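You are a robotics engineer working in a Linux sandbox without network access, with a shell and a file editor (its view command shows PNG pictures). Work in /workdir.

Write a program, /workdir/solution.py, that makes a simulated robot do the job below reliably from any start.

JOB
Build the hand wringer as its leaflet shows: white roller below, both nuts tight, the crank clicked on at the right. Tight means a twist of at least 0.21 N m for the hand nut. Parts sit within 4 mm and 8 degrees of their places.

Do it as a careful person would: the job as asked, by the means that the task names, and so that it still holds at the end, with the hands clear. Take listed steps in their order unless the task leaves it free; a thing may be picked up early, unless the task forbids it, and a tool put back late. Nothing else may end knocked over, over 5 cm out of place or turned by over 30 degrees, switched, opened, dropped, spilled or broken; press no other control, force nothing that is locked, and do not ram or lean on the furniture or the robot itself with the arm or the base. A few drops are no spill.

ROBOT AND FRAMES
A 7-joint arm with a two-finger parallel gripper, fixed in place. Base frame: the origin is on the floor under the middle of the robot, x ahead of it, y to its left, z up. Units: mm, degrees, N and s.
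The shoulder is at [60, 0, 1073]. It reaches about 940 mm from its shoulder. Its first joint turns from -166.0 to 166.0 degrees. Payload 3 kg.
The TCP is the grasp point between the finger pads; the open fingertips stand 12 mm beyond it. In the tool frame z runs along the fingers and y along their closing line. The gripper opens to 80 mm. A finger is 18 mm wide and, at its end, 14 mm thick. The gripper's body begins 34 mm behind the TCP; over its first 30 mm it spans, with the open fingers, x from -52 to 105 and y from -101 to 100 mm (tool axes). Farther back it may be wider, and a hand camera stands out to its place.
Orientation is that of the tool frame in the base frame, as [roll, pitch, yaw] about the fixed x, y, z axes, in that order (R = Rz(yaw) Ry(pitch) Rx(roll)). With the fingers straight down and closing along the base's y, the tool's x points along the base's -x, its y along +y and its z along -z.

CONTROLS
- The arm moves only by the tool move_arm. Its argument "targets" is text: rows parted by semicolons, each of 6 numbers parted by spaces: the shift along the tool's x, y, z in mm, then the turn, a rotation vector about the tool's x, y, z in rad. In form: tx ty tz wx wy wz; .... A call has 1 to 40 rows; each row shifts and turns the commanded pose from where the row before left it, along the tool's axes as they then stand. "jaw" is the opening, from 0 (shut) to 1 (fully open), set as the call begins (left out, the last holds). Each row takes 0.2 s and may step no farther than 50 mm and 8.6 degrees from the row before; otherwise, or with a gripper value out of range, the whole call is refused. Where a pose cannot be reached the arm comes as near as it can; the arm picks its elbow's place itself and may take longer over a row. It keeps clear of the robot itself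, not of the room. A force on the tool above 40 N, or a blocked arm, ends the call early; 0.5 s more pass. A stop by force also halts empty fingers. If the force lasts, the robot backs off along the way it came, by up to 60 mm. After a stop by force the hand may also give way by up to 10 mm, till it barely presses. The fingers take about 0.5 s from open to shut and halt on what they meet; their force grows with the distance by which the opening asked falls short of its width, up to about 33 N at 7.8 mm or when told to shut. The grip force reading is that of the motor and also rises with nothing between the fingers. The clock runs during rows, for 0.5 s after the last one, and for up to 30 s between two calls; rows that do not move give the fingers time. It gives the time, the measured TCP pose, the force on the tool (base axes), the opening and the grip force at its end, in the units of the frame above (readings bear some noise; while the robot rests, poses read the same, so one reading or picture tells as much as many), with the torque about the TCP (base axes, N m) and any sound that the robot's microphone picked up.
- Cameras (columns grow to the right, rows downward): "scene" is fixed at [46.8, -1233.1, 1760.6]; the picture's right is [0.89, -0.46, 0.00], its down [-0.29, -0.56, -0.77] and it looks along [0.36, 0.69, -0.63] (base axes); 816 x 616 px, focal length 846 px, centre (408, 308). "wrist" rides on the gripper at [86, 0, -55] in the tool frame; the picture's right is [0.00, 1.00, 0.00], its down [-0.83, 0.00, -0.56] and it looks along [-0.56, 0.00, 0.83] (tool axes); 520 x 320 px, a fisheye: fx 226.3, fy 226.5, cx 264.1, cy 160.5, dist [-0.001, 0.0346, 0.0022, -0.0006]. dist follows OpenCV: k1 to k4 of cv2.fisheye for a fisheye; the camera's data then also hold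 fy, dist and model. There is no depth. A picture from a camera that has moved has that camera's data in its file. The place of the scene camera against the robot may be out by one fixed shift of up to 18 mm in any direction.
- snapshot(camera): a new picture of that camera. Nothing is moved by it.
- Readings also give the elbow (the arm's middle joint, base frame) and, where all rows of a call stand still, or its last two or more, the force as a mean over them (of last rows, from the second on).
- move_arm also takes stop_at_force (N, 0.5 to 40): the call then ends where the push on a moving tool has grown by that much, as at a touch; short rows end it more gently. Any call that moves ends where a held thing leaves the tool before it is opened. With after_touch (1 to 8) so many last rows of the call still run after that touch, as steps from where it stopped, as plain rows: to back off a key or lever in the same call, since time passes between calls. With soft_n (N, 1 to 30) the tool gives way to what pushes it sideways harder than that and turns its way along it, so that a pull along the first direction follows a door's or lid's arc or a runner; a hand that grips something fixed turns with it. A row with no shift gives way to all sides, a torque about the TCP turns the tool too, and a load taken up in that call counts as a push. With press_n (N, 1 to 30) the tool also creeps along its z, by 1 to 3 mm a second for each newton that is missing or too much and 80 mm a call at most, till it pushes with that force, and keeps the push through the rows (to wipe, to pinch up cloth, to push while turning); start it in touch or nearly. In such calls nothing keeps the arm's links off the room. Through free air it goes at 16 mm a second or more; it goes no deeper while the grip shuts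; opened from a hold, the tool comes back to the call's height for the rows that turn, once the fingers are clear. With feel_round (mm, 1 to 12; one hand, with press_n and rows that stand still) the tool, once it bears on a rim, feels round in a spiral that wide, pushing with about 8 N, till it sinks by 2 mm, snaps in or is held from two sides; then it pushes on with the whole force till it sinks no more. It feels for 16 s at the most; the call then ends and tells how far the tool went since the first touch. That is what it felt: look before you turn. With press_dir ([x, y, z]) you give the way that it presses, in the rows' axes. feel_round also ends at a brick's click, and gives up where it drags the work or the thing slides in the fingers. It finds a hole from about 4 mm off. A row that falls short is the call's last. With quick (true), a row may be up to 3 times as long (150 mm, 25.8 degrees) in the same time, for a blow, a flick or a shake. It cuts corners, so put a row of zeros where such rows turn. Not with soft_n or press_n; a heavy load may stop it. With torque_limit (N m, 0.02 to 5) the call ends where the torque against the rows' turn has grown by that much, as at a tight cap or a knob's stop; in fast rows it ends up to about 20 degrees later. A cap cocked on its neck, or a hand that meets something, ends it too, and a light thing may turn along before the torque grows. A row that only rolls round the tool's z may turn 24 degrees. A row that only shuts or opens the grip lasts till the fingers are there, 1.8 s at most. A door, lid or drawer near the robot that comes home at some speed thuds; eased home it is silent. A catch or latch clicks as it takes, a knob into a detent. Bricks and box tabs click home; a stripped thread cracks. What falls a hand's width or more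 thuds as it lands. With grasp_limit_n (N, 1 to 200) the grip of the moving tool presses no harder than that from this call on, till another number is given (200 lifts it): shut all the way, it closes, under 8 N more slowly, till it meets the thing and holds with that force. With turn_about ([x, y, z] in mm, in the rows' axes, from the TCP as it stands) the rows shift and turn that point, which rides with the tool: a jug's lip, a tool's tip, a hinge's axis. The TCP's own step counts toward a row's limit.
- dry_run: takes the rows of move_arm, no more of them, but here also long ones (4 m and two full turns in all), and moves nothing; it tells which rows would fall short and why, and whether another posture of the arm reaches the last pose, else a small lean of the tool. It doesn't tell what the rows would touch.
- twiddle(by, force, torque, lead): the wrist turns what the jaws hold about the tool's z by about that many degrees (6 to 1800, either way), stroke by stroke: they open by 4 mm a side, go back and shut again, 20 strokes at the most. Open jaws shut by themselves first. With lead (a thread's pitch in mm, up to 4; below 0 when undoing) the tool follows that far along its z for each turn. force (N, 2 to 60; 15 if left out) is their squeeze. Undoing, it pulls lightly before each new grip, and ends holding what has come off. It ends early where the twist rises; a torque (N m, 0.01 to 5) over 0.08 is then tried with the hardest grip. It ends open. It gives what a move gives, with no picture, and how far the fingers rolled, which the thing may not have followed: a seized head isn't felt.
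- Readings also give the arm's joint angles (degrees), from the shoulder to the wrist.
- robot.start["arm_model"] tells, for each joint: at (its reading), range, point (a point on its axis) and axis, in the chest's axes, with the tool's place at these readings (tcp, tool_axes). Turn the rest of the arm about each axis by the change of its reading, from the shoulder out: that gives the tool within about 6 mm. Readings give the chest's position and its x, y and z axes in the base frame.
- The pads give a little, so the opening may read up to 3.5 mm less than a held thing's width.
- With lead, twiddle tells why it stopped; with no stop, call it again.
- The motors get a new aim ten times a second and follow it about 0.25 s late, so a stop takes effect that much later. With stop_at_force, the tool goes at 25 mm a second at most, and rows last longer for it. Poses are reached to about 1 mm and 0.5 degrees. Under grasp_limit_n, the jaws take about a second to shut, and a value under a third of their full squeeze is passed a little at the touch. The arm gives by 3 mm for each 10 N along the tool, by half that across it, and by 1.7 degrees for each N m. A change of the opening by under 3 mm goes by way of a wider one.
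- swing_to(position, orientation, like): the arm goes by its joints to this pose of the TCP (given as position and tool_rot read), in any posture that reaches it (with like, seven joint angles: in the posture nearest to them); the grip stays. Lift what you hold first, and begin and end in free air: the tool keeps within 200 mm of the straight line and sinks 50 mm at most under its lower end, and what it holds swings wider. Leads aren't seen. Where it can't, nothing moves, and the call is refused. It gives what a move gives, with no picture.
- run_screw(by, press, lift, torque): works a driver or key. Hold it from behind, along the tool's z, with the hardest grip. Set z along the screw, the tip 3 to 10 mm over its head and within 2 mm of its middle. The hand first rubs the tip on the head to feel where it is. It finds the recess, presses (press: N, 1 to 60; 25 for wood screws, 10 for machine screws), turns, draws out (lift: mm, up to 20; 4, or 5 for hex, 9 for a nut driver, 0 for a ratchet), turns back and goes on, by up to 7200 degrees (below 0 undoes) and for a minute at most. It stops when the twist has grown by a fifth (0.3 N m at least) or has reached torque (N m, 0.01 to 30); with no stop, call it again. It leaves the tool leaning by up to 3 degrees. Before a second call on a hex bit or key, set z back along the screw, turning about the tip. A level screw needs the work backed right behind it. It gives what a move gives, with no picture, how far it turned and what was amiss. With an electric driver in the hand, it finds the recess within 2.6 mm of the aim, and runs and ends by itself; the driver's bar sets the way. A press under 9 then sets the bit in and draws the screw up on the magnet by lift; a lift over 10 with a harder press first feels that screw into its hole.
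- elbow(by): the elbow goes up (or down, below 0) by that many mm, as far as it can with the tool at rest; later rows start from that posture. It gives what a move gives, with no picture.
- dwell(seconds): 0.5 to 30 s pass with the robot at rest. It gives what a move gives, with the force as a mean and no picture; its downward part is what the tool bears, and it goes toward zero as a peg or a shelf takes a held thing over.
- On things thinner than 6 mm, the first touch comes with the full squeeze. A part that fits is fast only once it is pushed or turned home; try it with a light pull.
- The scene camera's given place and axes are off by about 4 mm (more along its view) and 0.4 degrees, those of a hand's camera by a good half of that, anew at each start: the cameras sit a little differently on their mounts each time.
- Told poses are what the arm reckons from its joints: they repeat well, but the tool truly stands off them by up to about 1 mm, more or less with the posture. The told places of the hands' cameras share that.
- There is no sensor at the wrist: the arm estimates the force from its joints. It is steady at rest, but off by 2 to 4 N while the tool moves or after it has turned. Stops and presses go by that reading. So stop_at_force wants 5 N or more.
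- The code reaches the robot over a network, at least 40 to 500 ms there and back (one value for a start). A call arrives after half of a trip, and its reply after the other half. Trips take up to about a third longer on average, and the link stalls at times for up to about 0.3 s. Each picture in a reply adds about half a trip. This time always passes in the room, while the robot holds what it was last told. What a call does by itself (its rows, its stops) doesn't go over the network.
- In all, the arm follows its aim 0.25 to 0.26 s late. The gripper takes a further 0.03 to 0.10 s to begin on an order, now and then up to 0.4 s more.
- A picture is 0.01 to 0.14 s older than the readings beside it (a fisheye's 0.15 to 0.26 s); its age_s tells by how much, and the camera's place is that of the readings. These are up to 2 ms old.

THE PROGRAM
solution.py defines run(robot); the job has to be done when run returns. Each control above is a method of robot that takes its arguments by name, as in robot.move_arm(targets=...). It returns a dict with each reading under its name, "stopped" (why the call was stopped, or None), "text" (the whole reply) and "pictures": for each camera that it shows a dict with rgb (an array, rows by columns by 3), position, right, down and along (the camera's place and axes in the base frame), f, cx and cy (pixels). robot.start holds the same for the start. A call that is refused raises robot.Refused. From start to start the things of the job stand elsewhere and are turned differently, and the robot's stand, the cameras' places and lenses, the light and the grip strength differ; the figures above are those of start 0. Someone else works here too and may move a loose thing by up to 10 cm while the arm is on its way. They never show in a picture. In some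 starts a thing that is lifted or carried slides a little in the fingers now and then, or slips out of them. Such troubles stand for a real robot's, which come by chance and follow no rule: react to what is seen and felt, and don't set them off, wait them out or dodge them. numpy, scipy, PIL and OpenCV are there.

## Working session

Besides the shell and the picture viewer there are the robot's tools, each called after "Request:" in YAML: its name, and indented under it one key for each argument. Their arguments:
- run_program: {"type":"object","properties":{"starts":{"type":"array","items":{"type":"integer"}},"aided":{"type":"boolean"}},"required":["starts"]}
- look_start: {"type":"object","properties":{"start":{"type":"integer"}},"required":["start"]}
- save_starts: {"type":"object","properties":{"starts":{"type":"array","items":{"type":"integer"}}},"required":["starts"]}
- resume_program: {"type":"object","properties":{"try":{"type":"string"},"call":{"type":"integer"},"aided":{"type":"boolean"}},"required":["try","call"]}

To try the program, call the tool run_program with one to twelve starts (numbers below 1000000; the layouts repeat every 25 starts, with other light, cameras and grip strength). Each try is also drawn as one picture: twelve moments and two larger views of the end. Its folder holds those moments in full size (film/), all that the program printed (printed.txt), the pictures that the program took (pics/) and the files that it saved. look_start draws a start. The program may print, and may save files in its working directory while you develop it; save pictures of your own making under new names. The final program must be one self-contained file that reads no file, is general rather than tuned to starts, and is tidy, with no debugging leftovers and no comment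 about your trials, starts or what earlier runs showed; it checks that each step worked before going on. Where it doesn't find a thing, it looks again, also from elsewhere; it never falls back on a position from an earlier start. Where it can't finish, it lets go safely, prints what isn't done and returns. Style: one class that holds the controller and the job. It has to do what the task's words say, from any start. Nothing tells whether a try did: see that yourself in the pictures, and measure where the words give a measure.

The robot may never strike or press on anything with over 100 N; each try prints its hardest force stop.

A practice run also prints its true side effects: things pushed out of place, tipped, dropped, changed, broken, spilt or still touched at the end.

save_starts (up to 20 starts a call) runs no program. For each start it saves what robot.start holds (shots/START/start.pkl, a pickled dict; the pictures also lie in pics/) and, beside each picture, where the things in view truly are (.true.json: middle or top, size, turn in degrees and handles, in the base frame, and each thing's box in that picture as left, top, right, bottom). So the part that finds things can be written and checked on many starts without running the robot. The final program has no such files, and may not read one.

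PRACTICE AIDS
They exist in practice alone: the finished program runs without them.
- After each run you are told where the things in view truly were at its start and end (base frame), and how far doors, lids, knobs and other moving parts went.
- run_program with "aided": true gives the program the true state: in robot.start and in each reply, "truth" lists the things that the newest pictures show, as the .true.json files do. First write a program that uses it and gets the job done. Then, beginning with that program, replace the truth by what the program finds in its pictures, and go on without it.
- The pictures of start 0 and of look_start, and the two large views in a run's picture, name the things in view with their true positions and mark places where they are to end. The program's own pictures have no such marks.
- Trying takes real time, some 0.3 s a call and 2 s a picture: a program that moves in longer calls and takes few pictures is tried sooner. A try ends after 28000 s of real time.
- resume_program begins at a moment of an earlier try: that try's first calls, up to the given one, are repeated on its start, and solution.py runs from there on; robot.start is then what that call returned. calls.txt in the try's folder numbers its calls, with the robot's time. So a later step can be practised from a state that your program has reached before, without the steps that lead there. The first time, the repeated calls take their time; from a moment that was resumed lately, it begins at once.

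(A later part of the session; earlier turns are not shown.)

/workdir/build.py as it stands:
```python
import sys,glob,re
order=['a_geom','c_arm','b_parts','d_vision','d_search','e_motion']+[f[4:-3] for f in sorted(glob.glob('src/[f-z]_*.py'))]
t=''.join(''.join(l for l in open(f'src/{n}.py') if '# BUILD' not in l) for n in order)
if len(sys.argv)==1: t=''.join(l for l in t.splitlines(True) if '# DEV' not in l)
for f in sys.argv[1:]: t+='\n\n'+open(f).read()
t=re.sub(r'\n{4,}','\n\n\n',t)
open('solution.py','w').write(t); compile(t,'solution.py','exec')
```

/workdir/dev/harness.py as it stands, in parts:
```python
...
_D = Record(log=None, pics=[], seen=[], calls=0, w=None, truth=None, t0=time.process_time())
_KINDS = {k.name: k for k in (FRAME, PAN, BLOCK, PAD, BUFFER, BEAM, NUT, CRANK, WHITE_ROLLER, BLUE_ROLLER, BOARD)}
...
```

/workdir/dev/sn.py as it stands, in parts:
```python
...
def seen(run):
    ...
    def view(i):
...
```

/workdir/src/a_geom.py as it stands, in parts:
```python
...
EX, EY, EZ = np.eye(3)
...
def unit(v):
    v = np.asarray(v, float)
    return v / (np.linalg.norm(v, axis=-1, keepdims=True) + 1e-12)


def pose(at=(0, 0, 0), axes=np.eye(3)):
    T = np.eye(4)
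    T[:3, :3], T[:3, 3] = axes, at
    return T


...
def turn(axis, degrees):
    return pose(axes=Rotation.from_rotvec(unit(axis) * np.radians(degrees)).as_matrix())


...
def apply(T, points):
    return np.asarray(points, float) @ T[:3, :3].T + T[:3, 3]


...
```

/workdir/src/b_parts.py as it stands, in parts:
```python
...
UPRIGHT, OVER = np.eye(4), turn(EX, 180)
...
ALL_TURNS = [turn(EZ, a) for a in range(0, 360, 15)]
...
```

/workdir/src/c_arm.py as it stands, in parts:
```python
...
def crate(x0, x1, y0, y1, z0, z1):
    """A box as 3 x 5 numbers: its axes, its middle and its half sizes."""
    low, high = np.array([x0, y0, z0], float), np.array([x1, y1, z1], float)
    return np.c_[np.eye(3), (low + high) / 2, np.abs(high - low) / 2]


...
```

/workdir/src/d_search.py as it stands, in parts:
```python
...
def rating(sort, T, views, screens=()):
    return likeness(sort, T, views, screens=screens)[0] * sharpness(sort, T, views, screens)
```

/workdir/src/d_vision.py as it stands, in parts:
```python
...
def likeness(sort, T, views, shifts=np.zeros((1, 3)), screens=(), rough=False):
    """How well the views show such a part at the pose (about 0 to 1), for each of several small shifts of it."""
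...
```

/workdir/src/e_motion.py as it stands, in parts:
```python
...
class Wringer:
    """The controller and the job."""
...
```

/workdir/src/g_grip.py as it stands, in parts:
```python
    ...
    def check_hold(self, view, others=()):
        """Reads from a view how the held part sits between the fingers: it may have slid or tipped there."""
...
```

```bash
cd /workdir && cat dev/sn.py dev/sub.py dev/p1.py dev/s1.py; ls runs/020_start5 runs/020_start5/film
```

```text
import sys; sys.path.insert(0,'/workdir'); sys.path.insert(0,'/workdir/dev')
import solution as S
from solution import *
import pickle, glob, cam as C, warnings; warnings.simplefilter('ignore')
from off import overlay, show
S._D.log=sys.stdout
def seen(run):
    path=glob.glob(f'/workdir/runs/{run}*')[0] if not glob.glob(f'/workdir/runs/{run}') else f'/workdir/runs/{run}'
    D=Record(**pickle.load(open(path+'/seen.pkl','rb'))); D.path=path; D.cache={}
    def view(i):
        if i not in D.cache:
            p=D.pics[i]
            v=make_view(p['pic'],p['tool']@D.mount,p['tool'],p['width']) if p['tool'] is not None else make_view(p['pic'],p.get('eye',camera_pose(p['pic'])))
            if p['tool'] is not None:
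                v.wood[1:]=D.wood[1:]; balance(v,D.board).wood[1:]=D.wood[1:]
            else: balance(v,D.board)
            v.index=i; D.cache[i]=v
        return D.cache[i]
    D.view=view
    return D
def state(run,call):
    path=glob.glob(f'/workdir/runs/{run}*')[0] if not glob.glob(f'/workdir/runs/{run}') else f'/workdir/runs/{run}'
    w=S._D.w=Wringer.__new__(Wringer); vars(w).update(S._U(open(f'{path}/state_{call}.pkl','rb')).load()); return w
def tiles(ims,name,cols=4):
    h=max(i.shape[0] for i in ims); w=max(i.shape[1] for i in ims); rows=-(-len(ims)//cols)
    out=np.zeros((rows*h,min(cols,len(ims))*w,3),np.uint8)
    for k,i in enumerate(ims): out[k//cols*h:k//cols*h+i.shape[0],k%cols*w:k%cols*w+i.shape[1]]=i
    cv2.imwrite(f'/workdir/v/{name}.png',out[...,::-1])
if __name__=='__main__':
    D=seen(sys.argv[1]); ims=[]
    for a in sys.argv[2:]:
        if a[0]=='p': ims.append(D.pics[int(a[1:])]['pic']['rgb']); continue
        what,kind,T,idx=D.seen[int(a)]; k=S._KINDS[kind]
        for i in idx[-2:]: ims.append(overlay(D.view(i),[(k.body,T)],apply(T,k.middle),k.size.max()*1.25+35,300))
    tiles(ims,'sn',4 if ims[0].shape[1]<=320 else 2)
def sub(name,*pairs):
    p=f'/workdir/src/{name}.py'; t=open(p).read()
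    for a,b in zip(pairs[::2],pairs[1::2]):
        assert t.count(a)==1,(name,t.count(a),a)
        t=t.replace(a,b)
    open(p,'w').write(t)
import sys; sys.path.insert(0,'/workdir')
import solution as S
from solution import *
import cam as C, warnings; warnings.simplefilter('ignore')
K={'drain pan':PAN,'bearing block':BLOCK,'pressure pad':PAD,'buffer':BUFFER,'top beam':BEAM,'hand nut':NUT,'crank':CRANK,'drive roller':WHITE_ROLLER,'top roller':BLUE_ROLLER}
S._D.log=open('/dev/null','w')
def world(n):
    st=C.start(n); w=Wringer(Record(start=st)); S._D.w=w; o,R=C.workframe(n); w.place_frame(pose(o,R))
    p=st['pictures']['scene']; v=make_view(p,camera_pose(p)); F=fit(FRAME.body,w.frame,[v],(10,10,10,.1,.1,1),(10,8,5,3,2)); v.eye=w.frame@inv(F)@v.eye
    w.card=find_card(w.frame,[balance(v,w.board)])
    if w.card is None: w.card=w.frame@shift(20,120,-7)@turn(EX,-30)
    for t in C.truth(n):
        k=K.get(t['name'])
        if not k: continue
        T=turn(EZ,t['yaw']); c=apply(inv(w.board),t['centre'])[:2]
        if 'roller' in t['name']: T=T@turn(EZ,-90)
        elif t['tilt']>80: T=T@turn(EX if k is BUFFER else EY,90)
        elif t['tilt']:
            b=np.abs(c)-(440,165); out=w.board[:3,b.argmax()]*np.sign(c[b.argmax()]); T=turn(np.cross(EZ,out),t['tilt'])@T
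        w.loose.append(Record(kind=k,pose=pose(t['centre'])@T@pose(-k.middle),tipped=0<t['tilt']<80,score=.4))
    return w
def one(n):
    w=world(n); out=f'{n}:'
    for step in LEAFLET:
        if step.kind.long and step.kind is not PAN:
            def ci(part,d):
                pl=w.plan(part,d); notes.append(f' ROOM:{part.kind.name[-3:]}{pl.cost:.0f}'); part.pose=pl.end
            notes=[]; w.close_in=ci; w.follow_hint=lambda s:0; t0=time.time(); w.make_room(step); out+=''.join(notes)+(f'(room {time.time()-t0:.0f}s)' if time.time()-t0>6 else '')
        parts=[p for p in w.loose if p.kind is step.kind]
        if parts:
            part=parts[0]; out+=' '+step.kind.name.split()[-1][:3]; t0=time.time()
            detour=45
            for i in range(4):
                plan=w.plan(part,detour)
                if not (plan and (plan.cost < 110 or not part.kind.long or part.kind.rolls)):
                    try: way,tool=w.plan_drag(part)
                    except Trouble as e: out+=' FAIL'+S._f(inv(w.frame)@part.pose); break
                    out+=f' DRAG{(way@w.frame[:3,:3])[:2].round()}t{angle(tool[:3,2],-EZ):.0f} '
                    T=pose(way)@aimed(EZ,part.pose[:3,0],part.pose[:3,3]); P=apply(inv(w.board)@T,part.kind.sketch.points)
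                    part.pose=shift(z=ground(P).max()-P[:,2].min())@T; continue
                out+=f'{plan.cost:.0f}'+('s' if plan.skew[1,1]<1 else '')
                if plan.direct: break
                out+='>'; part.pose=aimed(EZ*np.sign(plan.end[2,2]),plan.end[:3,0],plan.end[:3,3]) if abs(plan.end[2,2])>.9 else plan.end; detour+=100
            if time.time()-t0>4: out+=f'({time.time()-t0:.0f}s)'
            w.forget(part)
        w.built[step.name]=Record(kind=step.kind,pose=w.frame@step.seat)
    return out
if __name__=='__main__':
    import multiprocessing as mp
    cv2.setNumThreads(1)
    with mp.Pool(2) as P:
        for o in P.imap(one,[int(a) for a in sys.argv[1:]] or range(25)): print(o,flush=True)
import re,glob,sys,numpy as np
np.set_printoptions(suppress=True,precision=1,linewidth=200)
A={}
for path in sorted(sum((glob.glob(f'/workdir/runs/{a}*') for a in sys.argv[1:]),[])):
    if path[-11:] in('020_start20','020_start21'): continue
    L=open(path+'/log.txt').read()
    for m in re.finditer(r'#(\d+) held ([a-z ]+) \[.*\n   slide \[(.*?)\] \[(.*?)\] truth off \[(.*?)\]',L):
        s,sc,o=(np.array(m[k].split(),float) for k in (3,4,5))
        A.setdefault(m[2],[]).append(np.r_[o,sc[0]])
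        if (np.linalg.norm(s[:3])>2.2 or abs(s[4])>4 or np.linalg.norm(o)>(6 if m[2]=='crank' else 3.5)) and not path.endswith(('020_start14','019_start3')): print(path[-11:],m[1],m[2],s[[0,2,4]],m[4],o)
for k,v in A.items(): v=np.array(v); print(k,len(v),'med',np.median(v[:,:3],0),'mad',1.48*np.median(abs(v-np.median(v,0)),0)[:3],'score %.2f %.2f'%tuple(np.percentile(v[:,3],[10,50])))
runs/020_start5:
calls.txt
film
film.png
log.txt
pics
printed.txt
seen.pkl
solution.py
state_107.pkl
state_112.pkl
state_157.pkl
state_162.pkl
state_179.pkl
state_184.pkl
state_201.pkl
state_206.pkl
state_221.pkl
state_226.pkl
state_24.pkl
state_248.pkl
state_256.pkl
state_274.pkl
state_282.pkl
state_300.pkl
state_305.pkl
state_320.pkl
state_327.pkl
state_364.pkl
state_369.pkl
state_385.pkl
state_41.pkl
state_452.pkl
state_49.pkl
state_531.pkl
state_85.pkl
state_90.pkl

runs/020_start5/film:
00_0s.png
01_29s.png
02_96s.png
03_124s.png
04_174s.png
05_230s.png
06_319s.png
07_398s.png
08_553s.png
09_725s.png
10_993s.png
11_1063s.png
```

```bash
cd /workdir && for r in runs/020_*; do echo $r; grep -E "^twist|torques" $r/log.txt | grep -B1 "^twist" | grep -v '^--' | cut -c1-150; done
```

```text
runs/020_start0
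   torques [0.04 0.01 -0.01 -0.03 0.01 0.13 0.09 0.11 0.09 -0.02 0.06 -0.01]
twist 0.15 -0.03
   torques [-0.05 0.07 0.12 0.14 0.35 0.08 0.10 0.03 0.31 0.56]
twist 0.55 -0.10
   torques [-0.02 0.02 -0.04 0.08 0.19 0.26 0.05 0.27 0.09 0.29 0.49 0.52]
twist 0.53 -0.02
runs/020_start12
   torques [0.02 0.00 -0.10 0.06 0.07 0.05 0.00 -0.10 -0.04 0.05 0.05 0.05]
twist -0.02 0.09
   torques [-0.06 -0.07 -0.16 -0.09 0.03 0.06 0.04 0.06 0.05 0.28 0.39 0.41]
twist 0.43 -0.03
   torques [0.59]
twist 0.62 -0.03
   torques [-0.01 0.06 0.07 0.09 0.03 0.15 0.04 0.04 -0.02 -0.09 0.00 0.00]
twist 0.11 0.01
   torques [0.08 0.12 0.08 0.24 0.42 0.23 0.17 0.21 0.16 0.36 0.57 0.61]
twist 0.56 0.03
runs/020_start14
   torques [-0.07 -0.17 -0.10 -0.03 -0.04 -0.12 -0.12 -0.09 -0.11 -0.15 -0.11 -0.27]
twist 0.05 -0.08
   torques [0.03 0.06 0.16 0.26 0.12 0.38 0.46 0.37 0.24 0.04 0.15 0.09]
twist 0.45 -0.03
   torques [-0.07 -0.11 -0.12 -0.02 -0.03 -0.12 0.08 0.04 0.26 0.09 0.32 0.39]
twist 0.41 -0.05
   torques [0.50 0.44 0.32 0.18 0.06 -0.13 0.08 0.26 0.16 0.13 0.04 -0.08]
twist 0.53 -0.06
runs/020_start15
   torques [-0.10 -0.09 -0.01 -0.11 -0.14 0.02 0.07 -0.10 0.07 0.05 0.02 0.11]
twist 0.16 -0.07
   torques [0.06 0.09 -0.07 0.05 0.22 0.50 0.24 0.40 0.24 0.23 0.27 0.17]
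twist 0.53 -0.08
   torques [0.12 -0.02 -0.01 0.14 -0.01 0.10 0.12 0.11 0.14 0.11 0.22 0.09]
twist 0.11 0.07
   torques [-0.02 0.30 0.44 0.53 0.71]
twist 0.60 0.02
runs/020_start16
   torques [0.04 0.00 -0.04 0.11 0.05 -0.08 0.01 0.04 0.04 0.08 0.01 0.04]
twist -0.00 0.10
   torques [0.19 0.08 0.29 0.36 0.08 0.22 0.35 0.53 0.82]
twist 0.62 0.06
   torques [0.09 -0.07 -0.03 0.00 0.00 0.01 0.01 -0.01 -0.08 0.18 0.16 0.26]
twist 0.29 -0.07
   torques [0.34 0.47 0.25 0.07 0.11 0.44 0.39 0.41 0.46 0.28 0.19 0.20]
twist 0.48 -0.02
runs/020_start20
runs/020_start21
runs/020_start24
   torques [-0.20 -0.12 -0.10 -0.14 -0.11 0.09 -0.02 0.06 0.16 0.17 0.15 -0.03]
twist 0.30 -0.14
   torques [-0.16 -0.26 -0.19 -0.07 -0.09 -0.18 -0.02 0.21 0.13 0.25 0.33 0.47]
twist 0.54 -0.14
   torques [0.00 0.06 0.13 0.15 0.22 -0.07 0.26 0.37 0.44 0.50 0.64]
twist 0.60 -0.03
runs/020_start5
   torques [-0.07 -0.16 -0.13 -0.08 -0.04 -0.07 -0.08 -0.07 -0.14 -0.14 -0.11 -0.08]
twist -0.09 0.04
   torques [0.06 0.05 0.15 0.19 0.27 0.13 0.21 0.11 0.27 0.31 0.45 0.34]
twist 0.46 -0.06
runs/020_start6
   torques [-0.07 0.22 0.20 0.32 0.09 0.02 0.41 0.51]
twist 0.54 -0.08
   torques [0.06 0.07 0.08 0.02 -0.12 0.07 -0.01 0.11 -0.01 -0.09 -0.02 -0.03]
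twist 0.02 0.08
   torques [0.14 0.12 0.30 0.28 0.00 0.20 0.48 0.47 0.44 0.49 0.63]
twist 0.55 0.01
runs/020_start7
   torques [0.03 0.10 0.12 0.26 0.33 0.59 0.56 0.54 0.39 0.34 0.68]
twist 0.60 0.03
   torques [0.26 0.33 0.38 0.43 0.41 0.20 0.16 0.00 0.65]
twist 0.67 -0.13
runs/020_start9
```

```bash
cd /workdir && ./lh 020_start5 "forearm|TROUBLE|plan " 260 | tail -24; cat runs/020_start5/printed.txt | tail; ls runs/020_start5/pics | head -3
```

```text
plan 12.02 grip [6.50 -0.00 2.00 180.0 0.00 180.0] skew [0.00 0.00 0.00] open 48 direct True change 0.89 0.05
plan 0.03 grip [0.00 0.00 28.0 -180.0 0.00 -90.0] skew [0.00 0.00 0.00] open 43 direct True change 0.92 0.73
plan 9.62 grip [0.00 0.00 28.0 180.0 0.00 -90.0] skew [0.00 0.00 0.00] open 43 direct True change 0.67 0.05
plan 1.14 grip [0.00 0.00 2.00 180.0 0.00 180.0] skew [0.00 0.00 0.00] open 58 direct True change 1.17 0.06
plan 71.06 grip [0.00 0.00 16.7 -180.0 -30.0 -90.0] skew [0.00 0.00 0.00] open 43 direct True change 0.35 0.46
plan 23.61 grip [0.00 -1.09 15.5 180.0 20.0 -90.0] skew [0.00 0.00 0.00] open 43 direct True change 1.60 1.18
plan 47.10 grip [0.00 0.00 17.0 180.0 -10.00 -90.0] skew [0.00 0.00 0.00] open 40 direct True change 0.54 0.31
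plan 6.41 grip [-0.00 0.00 17.0 180.0 0.00 180.0] skew [0.00 0.00 0.00] open 40 direct True change 0.57 0.28
plan 79.92 grip [40.3 0.00 16.5 180.0 -30.0 180.0] skew [0.00 0.00 0.00] open 76 direct False change 1.12 4.14
plan 2.30 grip [-0.00 0.00 14.3 180.0 0.00 180.0] skew [0.00 0.00 0.00] open 76 direct True change 0.35 0.11
plan 0.02 grip [-0.00 0.00 14.0 180.0 0.00 0.00] skew [0.00 0.00 0.00] open 50 direct True change 0.99 1.63
plan 21.43 grip [-0.00 -0.00 15.9 180.0 -20.0 0.00] skew [0.00 0.00 0.00] open 50 direct False change 0.78 0.21
   c463 t871 move_ stop_at_force=10 [298.0 39.7 58.5] F [-1.20 -2.50 -0.80] w 49.60 {'stopped': 'stopped in row 3: the arm was blocked (forearm on something outside)', 'hardest press of base, trunk or arm so far': '45 N',
TROUBLE the fingers met something on their way to the hand nut
   c471 t893 move_  [290.1 35.7 68.3] F [-1.70 -0.60 -0.80] w 49.60 {'stopped': 'stopped in row 3: the arm was blocked (forearm on something outside)', 'hardest press of base, trunk or arm so far': '45 N',
TROUBLE the arm met something (stopped in row 3: the arm was blocked (forearm on something outside)
   c486 t934 move_  [290.1 36.3 67.6] F [-1.70 -0.80 -0.40] w 49.60 {'stopped': 'stopped in row 3: the arm was blocked (forearm on something outside)', 'hardest press of base, trunk or arm so far': '45 N',
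TROUBLE the arm met something (stopped in row 3: the arm was blocked (forearm on something outside)
   c501 t976 move_  [290.5 36.1 67.5] F [-1.20 0.60 -0.70] w 49.60 {'stopped': 'stopped in row 3: the arm was blocked (forearm on something outside)', 'hardest press of base, trunk or arm so far': '45 N',
TROUBLE the arm met something (stopped in row 3: the arm was blocked (forearm on something outside)
   c516 t1019 move_  [290.7 35.4 67.4] F [-1.90 0.00 -1.40] w 49.60 {'stopped': 'stopped in row 3: the arm was blocked (forearm on something outside)', 'hardest press of base, trunk or arm so far': '45 N',
TROUBLE the arm met something (stopped in row 3: the arm was blocked (forearm on something outside)
   c531 t1060 move_  [290.1 35.6 67.6] F [0.60 -1.90 -0.70] w 49.60 {'stopped': 'stopped in row 3: the arm was blocked (forearm on something outside)', 'hardest press of base, trunk or arm so far': '45 N',
TROUBLE the arm met something (stopped in row 3: the arm was blocked (forearm on something outside)
Trying again: the fingers met something on their way to the hand nut.
Trying again: the arm met something (stopped in row 3: the arm was blocked (forearm on something outside); the commanded pose is now the measured one).
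Trying again: the arm met something (stopped in row 3: the arm was blocked (forearm on something outside); the commanded pose is now the measured one).
Trying again: the arm met something (stopped in row 3: the arm was blocked (forearm on something outside); the commanded pose is now the measured one).
Trying again: the arm met something (stopped in row 3: the arm was blocked (forearm on something outside); the commanded pose is now the measured one).
Stopped: the arm met something (stopped in row 3: the arm was blocked (forearm on something outside); the commanded pose is now the measured one). Not done: right hand nut, crank.
000_scene.json
000_scene.png
000_wrist.json
```

View /workdir/runs/020_start5/film/10_993s.png

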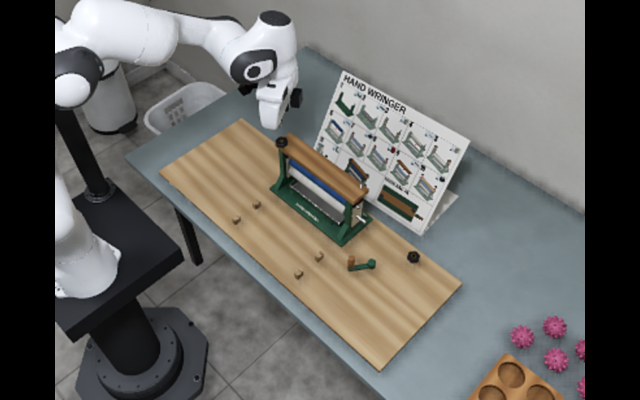

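```bash
cd /workdir && grep -H "TROUBLE" runs/020_*/log.txt | grep -v "start20\|start21" | cut -c1-150 | uniq -c; python dev/s1.py 019 020; ./lh 020_start14 "held crank|slide|plan |TROUBLE|MARK" 200 | tail -40
```

```text
      1 runs/020_start0/log.txt:TROUBLE the top beam slipped out of the fingers
      1 runs/020_start0/log.txt:TROUBLE the hand nut slipped out of the fingers
      1 runs/020_start0/log.txt:TROUBLE the crank slipped out of the fingers
      1 runs/020_start14/log.txt:TROUBLE the crank does not click on
      2 runs/020_start14/log.txt:TROUBLE the crank sits badly in the fingers
      1 runs/020_start15/log.txt:TROUBLE the drain pan is not seen in its place
      1 runs/020_start5/log.txt:TROUBLE the fingers met something on their way to the hand nut
      5 runs/020_start5/log.txt:TROUBLE the arm met something (stopped in row 3: the arm was blocked (forearm on something outside); the commanded pose is now
      6 runs/020_start9/log.txt:TROUBLE there is no clear way for the arm
/019_start1 70 pressure pad [-0.3  4.4  0. ] 0.12 0.29 0.17 0.19 [-0.4  0.  -1.4]
/020_start0 95 top beam [-1.8 -3.8  4.1] 0.01 0.04 0.03 0.04 0.01 0.01 [11.3 -7.5 45.3]
020_start15 30 drain pan [ 0.2 -2.9 -2. ] 0.29 0.32 0.17 0.17 [ 1.4  0.7 -0.7]
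/020_start5 41 hand nut [-8.4  9.1 11.8] 0.25 0.33 0.19 0.22 [ 7.3  0.7 -8.1]
/020_start7 45 bearing block [-1.8 -0.5 -0.1] 0.07 0.11 0.11 0.12 0.16 0.18 [-2.5 -1.2  2.3]
drain pan 29 med [ 0.2 -0.2 -0.4] mad [0.9 0.5 0.9] score 0.29 0.35
bearing block 118 med [ 0.4 -0.   0. ] mad [0.5 0.6 0.6] score 0.38 0.45
white roller 26 med [ 0.2  0.1 -0.1] mad [0.9 0.4 0.7] score 0.33 0.58
blue roller 27 med [-0.3 -0.   0.3] mad [1.1 0.5 0.6] score 0.61 0.69
pressure pad 58 med [ 0.1 -0.1 -0.1] mad [0.6 0.6 0.6] score 0.17 0.23
buffer 52 med [ 0.6 -0.2 -0.3] mad [0.7 0.5 0.7] score 0.33 0.43
top beam 29 med [-0.  -0.1  0.1] mad [1.  0.5 0.5] score 0.42 0.55
hand nut 66 med [-0.2  0.   0.1] mad [0.8 0.6 0.6] score 0.25 0.32
crank 90 med [ 0.1  0.5 -0.3] mad [0.7 0.7 0.9] score 0.16 0.23
 #128 held crank [299.5 -18.3 43.8 -0.10 0.68 -178.7] score 0.22 pics [102]
   slide [-0.39 -0.00 -0.04 -0.00 0.58 0.00] [0.22 0.24 0.27 0.26] truth off [-0.70 -0.75 0.18]
 #129 held crank [176.7 0.21 70.8 179.8 85.2 179.9] score 0.21 pics [103]
   slide [-6.45 -0.01 6.01 0.00 4.88 0.02] [0.14 0.21 0.20 0.21] truth off [6.74 -0.88 -7.99]
== MARK lined call 530 cpu 165
 #131 held crank [177.2 -0.41 65.9 -0.14 85.1 0.23] score 0.16 pics [104]
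   slide [-7.40 -0.02 7.53 0.01 -5.04 0.03] [0.11 0.16 0.15 0.16] truth off [15.1 -0.25 -17.3]
 #133 held crank [180.1 -0.09 76.7 -153.6 89.8 -153.3] score 0.22 pics [105]
   slide [-0.18 -0.01 0.09 0.01 -0.09 0.04] [0.22 0.20 0.18 0.22] truth off [15.2 -0.23 -16.7]
== MARK lined call 544 cpu 165
 #135 held crank [180.9 -0.10 76.3 -14.2 89.5 -14.2] score 0.13 pics [106]
   slide [-0.68 0.00 -0.48 -0.01 -0.46 -0.01] [0.13 0.14 0.13 0.16] truth off [19.0 -0.36 -23.9]
== MARK lined call 554 cpu 166
TROUBLE the crank does not click on
 #137 held crank [299.4 -19.5 45.3 -0.37 -29.9 -179.1] score 0.21 pics [107]
   slide [12.9 -0.01 2.74 0.00 -29.9 0.03] [0.11 0.16 0.19 0.21] truth off [3.57 -0.08 -3.10]
plan 38.44 grip [-0.00 0.00 15.4 180.0 20.0 180.0] skew [0.00 0.00 0.00] open 40 direct True change 1.00 0.01
 #140 held crank [306.4 -20.4 44.5 -0.16 -5.88 -179.5] score 0.29 pics [111]
   slide [0.13 0.00 0.01 -0.00 -6.03 0.00] [0.17 0.25 0.22 0.29] truth off [-0.48 -1.05 3.97]
TROUBLE the crank sits badly in the fingers
 #141 held crank [304.6 -20.3 40.9 -0.32 0.07 -179.6] score 0.27 pics [112]
   slide [0.34 0.00 -0.28 -0.00 -0.12 -0.00] [0.27 0.23 0.27 0.26] truth off [-1.38 -0.98 4.81]
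plan 38.67 grip [0.00 0.00 15.7 180.0 20.0 180.0] skew [0.00 0.00 0.00] open 40 direct True change 0.28 0.37
 #144 held crank [299.1 -21.0 39.0 -0.33 4.62 179.8] score 0.30 pics [116]
   slide [-8.15 -0.01 8.12 0.00 4.54 0.02] [0.19 0.23 0.30 0.30] truth off [7.19 -0.72 -9.92]
 #145 held crank [180.6 0.09 77.2 -34.5 89.9 -34.4] score 0.14 pics [117]
   slide [-0.07 -0.00 0.04 0.00 -0.10 0.01] [0.14 0.18 0.17 0.14] truth off [8.95 -0.59 -10.0]
== MARK lined call 608 cpu 173
 #147 held crank [186.2 -0.14 83.5 0.54 69.9 0.78] score 0.20 pics [118]
   slide [10.7 0.00 -6.12 -0.00 -20.1 0.00] [0.08 0.16 0.17 0.20] truth off [-0.73 -0.50 4.55]
TROUBLE the crank sits badly in the fingers
 #149 held crank [305.3 -18.9 40.2 -0.31 0.24 179.4] score 0.18 pics [119]
   slide [0.21 -0.00 -0.09 -0.00 0.28 0.01] [0.18 0.21 0.15 0.13] truth off [-1.99 -0.70 3.70]
plan 38.90 grip [0.00 0.00 15.9 -180.0 20.0 -180.0] skew [0.00 0.00 0.00] open 40 direct True change 0.72 0.53
 #152 held crank [300.5 -19.0 40.2 -0.07 5.01 179.6] score 0.31 pics [123]
   slide [-7.12 0.01 6.52 -0.00 4.86 -0.03] [0.24 0.30 0.20 0.31] truth off [6.52 -0.83 -8.54]
 #153 held crank [183.4 -0.13 84.3 163.5 89.4 163.7] score 0.21 pics [124]
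   slide [5.16 0.00 -5.54 -0.00 0.45 -0.01] [0.15 0.17 0.14 0.21] truth off [2.28 -0.37 -3.57]
== MARK lined call 646 cpu 176
== MARK end call 659 cpu 178
```

```bash
cd /workdir && export OMP_NUM_THREADS=1 OPENBLAS_NUM_THREADS=1; python dev/sn.py 020_start14 128 129 144 152 && cp v/sn.png v/a.png && python dev/sn.py 020_start14 p102 p103 p116 p100
```

```text
(no output)
```

View /workdir/v/a.png

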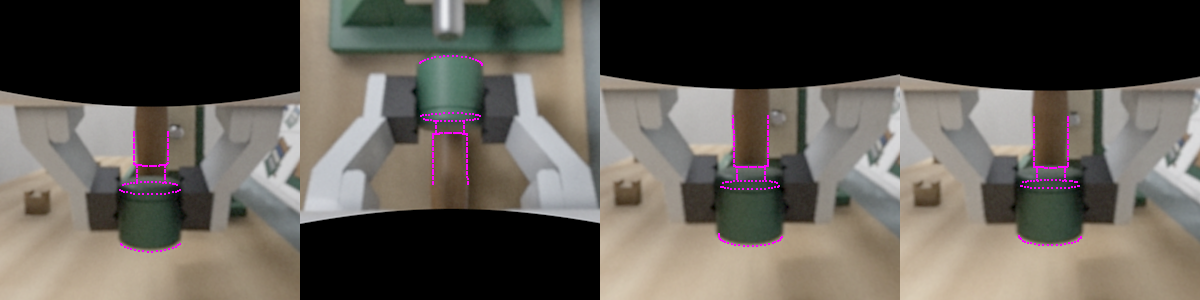

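View /workdir/v/sn.png

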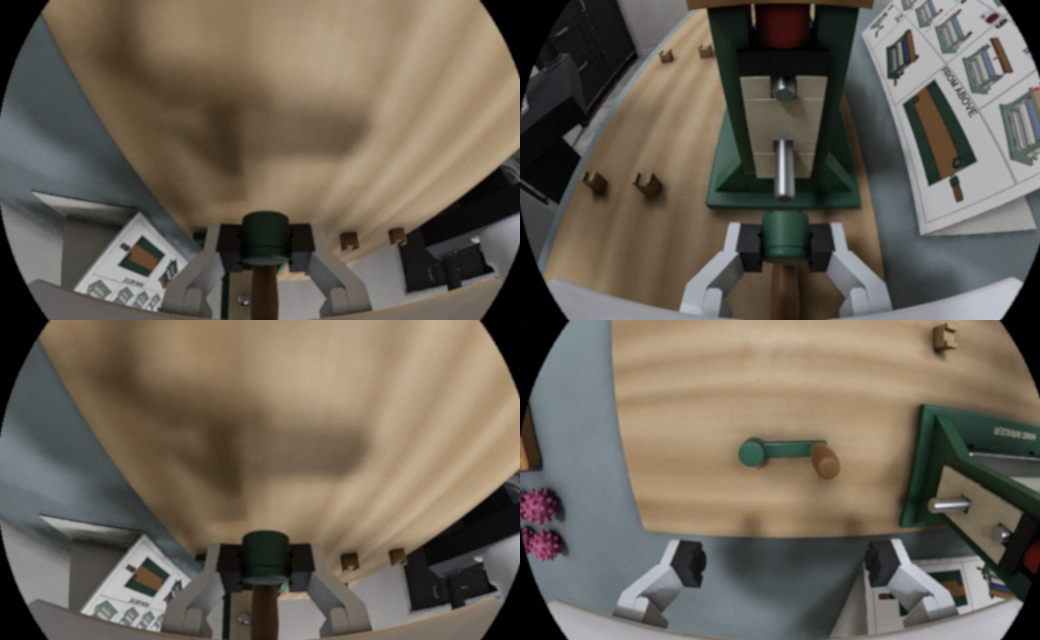

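```bash
cd /workdir && for r in runs/020_* runs/018* runs/017* runs/016*; do echo $r; sed -n '/MARK crank/,$p' $r/log.txt | grep -E "^plan|slide" | cut -c1-170 | head -5; done 2>/dev/null
```

```text
runs/020_start0
plan 50.34 grip [0.00 0.00 16.3 180.0 -40.0 0.00] skew [0.00 0.00 0.00] open 40 direct True change 0.75 0.21
   slide [-0.21 0.10 -0.53 -0.07 1.73 0.04] [0.28 0.24 0.28 0.21] truth off [-0.25 -0.26 0.46]
plan 111.49 grip [56.0 -2.47 34.0 -90.0 -90.0 0.00] skew [0.00 0.00 0.00] open 36 direct False change 1.09 2.59
   slide [-0.18 0.00 -0.70 0.01 0.57 0.01] [0.22 0.23 0.19 0.21] truth off [-0.61 0.26 0.45]
   slide [-0.10 0.03 -0.10 -0.00 0.61 0.02] [0.21 0.18 0.21 0.12] truth off [-0.01 0.89 0.05]
runs/020_start12
plan 48.43 grip [-0.00 -0.00 16.3 -180.0 -40.0 20.0] skew [0.00 0.00 0.00] open 40 direct True change 1.02 0.65
   slide [0.31 -0.09 0.74 0.09 0.20 -0.13] [0.30 0.31 0.23 0.22] truth off [0.97 -0.56 0.59]
   slide [-0.29 0.01 0.34 -0.04 0.07 0.02] [0.24 0.24 0.19 0.12] truth off [-0.09 0.22 1.02]
runs/020_start14
plan 38.92 grip [-0.00 -0.00 15.9 180.0 20.0 180.0] skew [0.00 0.00 0.00] open 40 direct True change 0.89 0.60
   slide [-0.39 -0.00 -0.04 -0.00 0.58 0.00] [0.22 0.24 0.27 0.26] truth off [-0.70 -0.75 0.18]
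   slide [-6.45 -0.01 6.01 0.00 4.88 0.02] [0.14 0.21 0.20 0.21] truth off [6.74 -0.88 -7.99]
   slide [-7.40 -0.02 7.53 0.01 -5.04 0.03] [0.11 0.16 0.15 0.16] truth off [15.1 -0.25 -17.3]
   slide [-0.18 -0.01 0.09 0.01 -0.09 0.04] [0.22 0.20 0.18 0.22] truth off [15.2 -0.23 -16.7]
runs/020_start15
plan 107.86 grip [56.0 5.98 34.0 -180.0 -60.0 -90.0] skew [0.00 0.00 0.00] open 36 direct False change 1.53 0.78
   slide [0.36 -0.02 0.24 -0.00 -0.42 -0.01] [0.30 0.29 0.27 0.18] truth off [-2.05 -0.57 0.27]
   slide [-0.05 -0.04 -0.21 -0.04 -1.15 -0.02] [0.16 0.12 0.10 0.16] truth off [-0.23 -0.58 -0.04]
plan 66.47 grip [-0.00 0.00 15.9 180.0 -50.0 0.00] skew [0.00 0.00 0.00] open 40 direct True change 1.43 0.52
   slide [-0.65 -0.11 1.40 0.09 2.56 -0.25] [0.28 0.30 0.28 0.27] truth off [1.65 0.40 1.95]
runs/020_start16
plan 38.99 grip [-0.00 0.00 16.0 180.0 -40.0 0.00] skew [0.00 0.00 0.00] open 40 direct True change 0.89 0.13
   slide [0.22 0.06 0.43 -0.02 2.83 0.14] [0.35 0.35 0.34 0.19] truth off [0.61 0.91 2.51]
   slide [-0.09 -0.01 0.73 0.01 -0.15 0.05] [0.32 0.32 0.32 0.16] truth off [-0.09 -0.68 1.37]
runs/020_start20
runs/020_start21
runs/020_start24
plan 39.58 grip [-0.00 0.00 16.6 180.0 -40.0 0.00] skew [0.00 0.00 0.00] open 40 direct True change 0.46 0.18
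   slide [0.43 -0.00 0.37 -0.01 2.40 0.00] [0.29 0.29 0.16 0.18] truth off [0.41 -0.50 2.31]
   slide [0.07 0.01 -0.04 0.02 0.45 -0.02] [0.32 0.34 0.34 0.19] truth off [-0.48 -0.44 3.07]
runs/020_start5
runs/020_start6
plan 50.31 grip [0.00 0.00 16.4 -180.0 -40.0 20.0] skew [0.00 0.00 0.00] open 40 direct True change 0.93 0.13
   slide [-0.51 -0.04 -0.05 -0.02 1.23 -0.01] [0.36 0.36 0.36 0.36] truth off [-0.00 -0.19 1.10]
   slide [0.01 -0.03 0.10 0.01 0.43 -0.09] [0.30 0.30 0.21 0.20] truth off [-0.17 0.35 1.44]
runs/020_start7
plan 39.36 grip [0.00 -0.00 16.3 180.0 -30.0 0.00] skew [0.00 0.00 0.00] open 40 direct True change 2.97 3.02
   slide [0.89 -0.07 -0.66 -0.01 1.31 -0.18] [0.44 0.33 0.44 0.19] truth off [-0.19 -0.19 2.68]
   slide [-0.01 -0.00 0.06 0.00 -0.15 -0.00] [0.39 0.40 0.37 0.26] truth off [-1.08 0.45 2.39]
runs/020_start9
runs/018_start17
plan 41.77 grip [0.00 0.00 13.1 180.0 0.00 0.00] skew [0.00 0.00 0.00] open 40 direct False change 0.18 0.05
   slide [-0.15 -0.01 9.99 -0.02 -17.5 -0.06] [0.06 0.28 0.29 0.21] truth off [-2.10 0.11 3.41]
plan 110.16 grip [56.0 5.69 34.0 180.0 -60.0 -90.0] skew [0.00 0.00 0.00] open 36 direct False change 0.26 0.32
   slide [0.67 -0.01 0.43 -0.00 -0.49 0.01] [0.27 0.26 0.24 0.17] truth off [-2.12 0.45 2.00]
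   slide [-0.30 -0.01 0.15 -0.00 -0.27 0.02] [0.12 0.12 0.09 0.08] truth off [-1.11 -0.84 1.19]
runs/017_start17
runs/016_start17
```

```bash
cd /workdir && cat dev/p3.py && cat > dev/q.py <<'EOF'
import sys; sys.path.insert(0,'/workdir/dev'); from sub import sub
sub('c_arm','crate(-55, 55, -125, 56, -330, 54)','crate(-58, 58, -130, 80, -330, 57)','crate(-48, 48, -48, 48, -260, -155)','crate(-48, 48, -48, 48, -290, -155)')
sub('b_parts','sixths, (UPRIGHT, OVER, turn(EX, 90))','sixths, (UPRIGHT, turn(EX, 90), OVER)',
'''    holds += [grip for T in ALL_TURNS[:12:2]''','''    for grip in holds:
        grip.cost += 40 * (grip.tool[0, 0] < 0)
    holds += [grip for T in ALL_TURNS[:12:2]''')
sub('g_grip','''        """Reads from a view how the held part sits between the fingers: it may have slid or tipped there."""''',
'''        """Reads from a view how the held part sits between the fingers: it may have slid or tipped there.
        A slide along the line of sight hardly shows, so it takes better evidence."""''',
'''        for pitch in range(-35, 36, 5):
            tipped = pivot @ turn(EY, pitch) @ inv(pivot) @ T
            scores = likeness(sort, tipped, [view], slides, rough=True)''',
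'''        odds = lambda slide: 1 / (1 + (slide @ unit(pivot[:3, 3] - view.eye[:3, 3]) / 8) ** 2)
        for pitch in range(-35, 36, 5):
            tipped = pivot @ turn(EY, pitch) @ inv(pivot) @ T
            scores = likeness(sort, tipped, [view], slides, rough=True) * odds(slides) ** 0.5''',
'''        scores = np.array([rating(sort, reading, [view]) for reading in readings])
        best = scores.argmax() if scores.max() > 1.15 * scores[0] + 0.02 else 0''',
'''        scores = np.array([rating(sort, reading, [view]) * odds((reading @ inv(T) @ pivot - pivot)[:3, 3])
                           for reading in readings])
        best = scores.argmax() if scores.max() > 1.15 * scores[0] + 0.02 else 0''')
EOF
python dev/q.py && python build.py dev/harness.py && cat > dev/s2.py <<'EOF'
from sn import *
import re, multiprocessing as mp
def one(run):
    D=seen(run); L=open(D.path+'/log.txt').read(); out=[]; rng=np.random.default_rng(1)
    S._D.log=open('/dev/null','w')
    w=S._D.w=Wringer.__new__(Wringer); w.frame=D.frame
    for m in re.finditer(r'#(\d+) held ([a-z ]+) \[.*\n   slide \[(.*?)\] \[(.*?)\] truth off \[(.*?)\]',L):
        s,sc,o=(np.array(m[k].split(),float) for k in (3,4,5))
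        _,kind,T,idx=D.seen[int(m[1])]; k=S._KINDS[kind]; v=D.view(idx[0]); w.tool=v.tool
        slide=pose(s[:3],Rotation.from_euler('xyz',s[3:],degrees=True).as_matrix())
        before=inv(slide)@inv(v.tool)@T; true=apply(inv(v.tool)@T,k.middle)+o
        if np.linalg.norm(true-apply(before,k.middle))>6: continue
        row=[]
        for d in (0,3,6,10):
            w.held=Record(kind=k,in_hand=pose(d*v.tool[2,:3]*(1,0,1))@before,width=v.width)
            w.check_hold(v); row.append(np.linalg.norm(true-apply(w.held.in_hand,k.middle)))
        out.append((kind,row,run,m[1]))
    return out
if __name__=='__main__':
    cv2.setNumThreads(1)
    with mp.Pool(2) as P: A=sum(P.map(one,sys.argv[1:]),[])
    for kind in dict.fromkeys(a[0] for a in A):
        R=np.array([a[1] for a in A if a[0]==kind]); print(kind,len(R),'med',np.median(R,0),'bad',(R>(5 if kind=='crank' else 3.5)).sum(0))
    for a in A:
        if a[1][0]>4: print(a[0],np.array(a[1]),a[2:])
EOF
export OMP_NUM_THREADS=1 OPENBLAS_NUM_THREADS=1; time python dev/s2.py 020_start{0,5,6,7,9,12,14,16,24}
```

```text
from p1 import *
def one(n):
    w=world(n); rng=np.random.default_rng(n); out=f'{n}:'
    for step in LEAFLET:
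        parts=[p for p in w.loose if p.kind is step.kind]
        if parts and step.name.startswith(('left','crank')) and 'upper' not in step.name:
            part=parts[0]; k=part.kind; home=part.pose.copy()
            for r,rest in enumerate(k.rests):
                if not r: continue
                for _ in range(100):
                    T=pose(apply(inv(w.board),home[:3,3])*[1,1,0]+np.r_[rng.normal(0,25,2),0])@turn(EZ,rng.uniform(0,360))@rest
                    P=apply(T,k.sketch.points); g=ground(P)
                    part.pose=w.board@shift(z=g.max()-P[:,2].min())@T
                    if np.ptp(g)==0 and separation(moved(part.pose[None],k.crates),w.obstacles(part,floor=False))[0]>2: break
                out+=f' {k.name.split()[-1][:3]}{r}:'; detour=45; t0=time.time()
                for i in range(4):
                    plan=w.plan(part,detour)
                    if not plan:
                        try: way,tool=w.plan_drag(part); out+='D'; part.pose=pose(way)@part.pose; continue
                        except Trouble: out+='FAIL'; break
                    out+=f'{plan.cost:.0f}'
                    if plan.direct: break
                    z=plan.end[2,:3]; best=max((rest@same for rest in k.rests for same in k.alike),key=lambda R:R[2,:3]@z)
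                    out+='>' if best[2,2]>.9 or (k is BUFFER and best[2,2]<-.9) else '~'
                    up=plan.end[:3,:3]@best[2,:3]; T=pose(plan.end[:3,3],turn(np.cross(up,EZ)+1e-9,angle(up,EZ))[:3,:3]@plan.end[:3,:3])
                    part.pose=shift(z=w.board[2,3]-apply(T,k.body.corners)[:,2].min())@T; detour+=100
                else: out+='LOOP'
                if time.time()-t0>15: out+=f'({time.time()-t0:.0f}s)'
        if parts: w.forget(parts[0])
        w.built[step.name]=Record(kind=step.kind,pose=w.frame@step.seat)
    return out
if __name__=='__main__':
    cv2.setNumThreads(1)
    for a in sys.argv[1:]: print(one(int(a)),flush=True)
drain pan 18 med [0.91 0.73 0.98 1.64] bad [0 0 0 5]
bearing block 80 med [0.87 0.79 0.78 1.66] bad [ 1  2  4 37]
white roller 18 med [0.86 0.94 0.91 1.73] bad [0 0 1 7]
blue roller 19 med [1.17 1.51 1.17 1.58] bad [0 0 0 3]
pressure pad 40 med [0.76 1.31 1.33 2.19] bad [0 0 2 9]
buffer 36 med [1.02 1.25 1.67 3.83] bad [ 0  0  4 22]
top beam 20 med [0.91 0.98 0.93 5.65] bad [ 0  0  0 13]
hand nut 42 med [0.99 1.41 2.86 4.09] bad [ 0  2  8 32]
crank 22 med [1.96 2.6  4.61 5.  ] bad [ 3  2  8 11]
bearing block [ 4.13  5.42  5.72 11.5 ] ('020_start7', '45')
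crank [5.03 5.17 5.65 6.27] ('020_start14', '128')
crank [6.81 4.8  5.95 7.08] ('020_start14', '129')
crank [4.16 4.3  4.48 4.01] ('020_start14', '140')
crank [5.1  5.79 5.58 5.6 ] ('020_start14', '141')
crank [4.17 4.79 3.92 4.14] ('020_start14', '144')
crank [4.26 1.24 3.39 2.97] ('020_start14', '149')
real	1m18.618s
user	2m13.034s
sys	0m2.800s
```

```bash
cd /workdir && cat > dev/q.py <<'EOF'
import sys; sys.path.insert(0,'/workdir/dev'); from sub import sub
sub('g_grip','''        odds = lambda slide: 1 / (1 + (slide @ unit(pivot[:3, 3] - view.eye[:3, 3]) / 8) ** 2)
''','''        ray = unit(pivot[:3, 3] - view.eye[:3, 3])
        odds = lambda slide: 1 / (1 + (slide @ ray / 20) ** 2 + (slide @ self.tool[:3, 0] / 8) ** 2)
''')
EOF
python dev/q.py && python build.py dev/harness.py; export OMP_NUM_THREADS=1 OPENBLAS_NUM_THREADS=1; time python dev/s2.py 020_start{0,5,6,7,9,12,14,16,24}
```

```text
drain pan 18 med [0.91 0.73 0.86 1.38] bad [0 0 0 4]
bearing block 80 med [0.87 0.85 0.85 0.85] bad [1 2 1 4]
white roller 18 med [0.86 0.94 0.89 1.73] bad [0 0 0 7]
blue roller 19 med [1.17 1.51 1.21 1.58] bad [0 0 0 2]
pressure pad 40 med [0.76 1.21 0.88 1.09] bad [0 0 2 3]
buffer 36 med [1.02 1.16 1.52 1.97] bad [0 0 5 7]
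top beam 20 med [0.91 0.91 0.93 4.45] bad [ 0  0  0 12]
hand nut 42 med [0.99 1.27 1.23 1.37] bad [0 1 3 0]
crank 22 med [2.54 2.56 3.43 5.02] bad [ 4  1  5 12]
bearing block [ 4.4   5.42  3.2  11.5 ] ('020_start7', '45')
crank [5.35 5.17 5.7  5.7 ] ('020_start14', '128')
crank [6.81 4.8  5.95 7.08] ('020_start14', '129')
crank [4.16 4.   4.05 5.02] ('020_start14', '140')
crank [5.1  4.32 5.58 5.15] ('020_start14', '141')
crank [4.64 1.7  4.9  6.42] ('020_start14', '144')
crank [4.26 1.24 1.05 2.22] ('020_start14', '149')
crank [5.09 4.94 4.75 5.77] ('020_start14', '152')
real	1m6.254s
user	2m4.913s
sys	0m1.911s
```

```bash
cd /workdir && ./lg 020_start9 . 200 | tail -32; ls runs/020_start9/state*; tail -5 runs/020_start9/calls.txt | cut -c1-300
```

```text
   c318 t620 swing  [371.4 -66.1 230.3] F [-0.42 0.71 -1.70] w 57.70  
   c319 t622 swing  [-0.96 0.28 230.2] F [5.72 -2.34 -4.50] w 57.70  
   c320 t623 swing  [-0.33 0.20 223.4] F [6.00 -3.47 -2.90] w 57.70  
   c321 t624 move_  [-0.48 -0.08 213.1] F [6.00 -2.62 -3.50] w 57.70  
 #91 held top beam [-0.01 0.35 199.0 0.19 0.14 179.8] score 0.65 pics [76]
   slide [0.00 -0.04 -0.03 0.02 -0.01 0.05] [0.65 0.65 0.32 0.29] truth off [-0.18 -0.53 0.27]
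   c323 t626 move_  [-0.49 0.48 205.6] F [5.94 -2.27 -2.10] w 57.70  
== MARK lined call 323 cpu 137
   c324 t629 move_ stop_at_force=7 [-1.08 0.04 172.8] F [-1.63 -0.92 -0.80] w 57.70  
offset [-0.93 0.18 0.55]
offset [-0.93 0.18 0.55]
offset [-0.93 0.18 0.55]
   c325 t631 move_ jaw=0.85 [-1.08 0.18 172.8] F [-1.27 -0.71 1.50] w 67.90  
   c326 t632 move_  [-1.10 -0.00 231.3] F [-0.64 -1.34 0.20] w 67.90  
   c327 t633 move_ jaw=1.00 [-1.03 0.07 231.2] F [-0.43 -1.13 0.50] w 79.60  
 #92 frame frame [-0.02 -2.88 0.03 -0.00 -0.00 -0.03] score 0.03 L882 pics [77]
 #93 built top beam [1.61 3.26 158.7 0.09 0.22 0.09] score 0.62 pics [77]
  truth top beam [-0.93 3.06 165.7] 0 45.00 [901.0, 915.0]
   c329 t637 swing  [-0.21 6.42 256.0] F [-5.30 2.76 2.00] w 79.60  
 #94 frame frame [0.02 2.41 0.01 -0.00 -0.00 -0.01] score 0.20 L2359 pics [77, 78]
 #95 built top beam [-0.55 0.84 158.4 -0.12 -0.05 0.11] score 0.65 pics [77, 78]
  truth top beam [-0.95 0.65 165.7] 0 45.00 [901.0, 915.0]
== MARK left hand nut call 330 cpu 138
TROUBLE there is no clear way for the arm
TROUBLE there is no clear way for the arm
TROUBLE there is no clear way for the arm
TROUBLE there is no clear way for the arm
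TROUBLE there is no clear way for the arm
TROUBLE there is no clear way for the arm
== MARK end call 330 cpu 156
   c331 t657 move_  [-0.23 4.01 255.9] F [-6.15 2.34 2.40] w 79.60  
   c332 t658 move_ jaw=1.00 [-0.13 3.81 296.1] F [-6.64 2.41 1.90] w 79.60  
runs/020_start9/state_113.pkl
runs/020_start9/state_119.pkl
runs/020_start9/state_137.pkl
runs/020_start9/state_142.pkl
runs/020_start9/state_160.pkl
runs/020_start9/state_165.pkl
runs/020_start9/state_180.pkl
runs/020_start9/state_185.pkl
runs/020_start9/state_226.pkl
runs/020_start9/state_231.pkl
runs/020_start9/state_25.pkl
runs/020_start9/state_250.pkl
runs/020_start9/state_256.pkl
runs/020_start9/state_273.pkl
runs/020_start9/state_279.pkl
runs/020_start9/state_297.pkl
runs/020_start9/state_308.pkl
runs/020_start9/state_323.pkl
runs/020_start9/state_330.pkl
runs/020_start9/state_41.pkl
runs/020_start9/state_51.pkl
runs/020_start9/state_71.pkl
runs/020_start9/state_76.pkl
runs/020_start9/state_93.pkl
runs/020_start9/state_98.pkl
328 633.9 s snapshot
329 637.4 s swing_to
330 638.0 s snapshot
331 657.4 s move_arm
332 658.5 s move_arm
```

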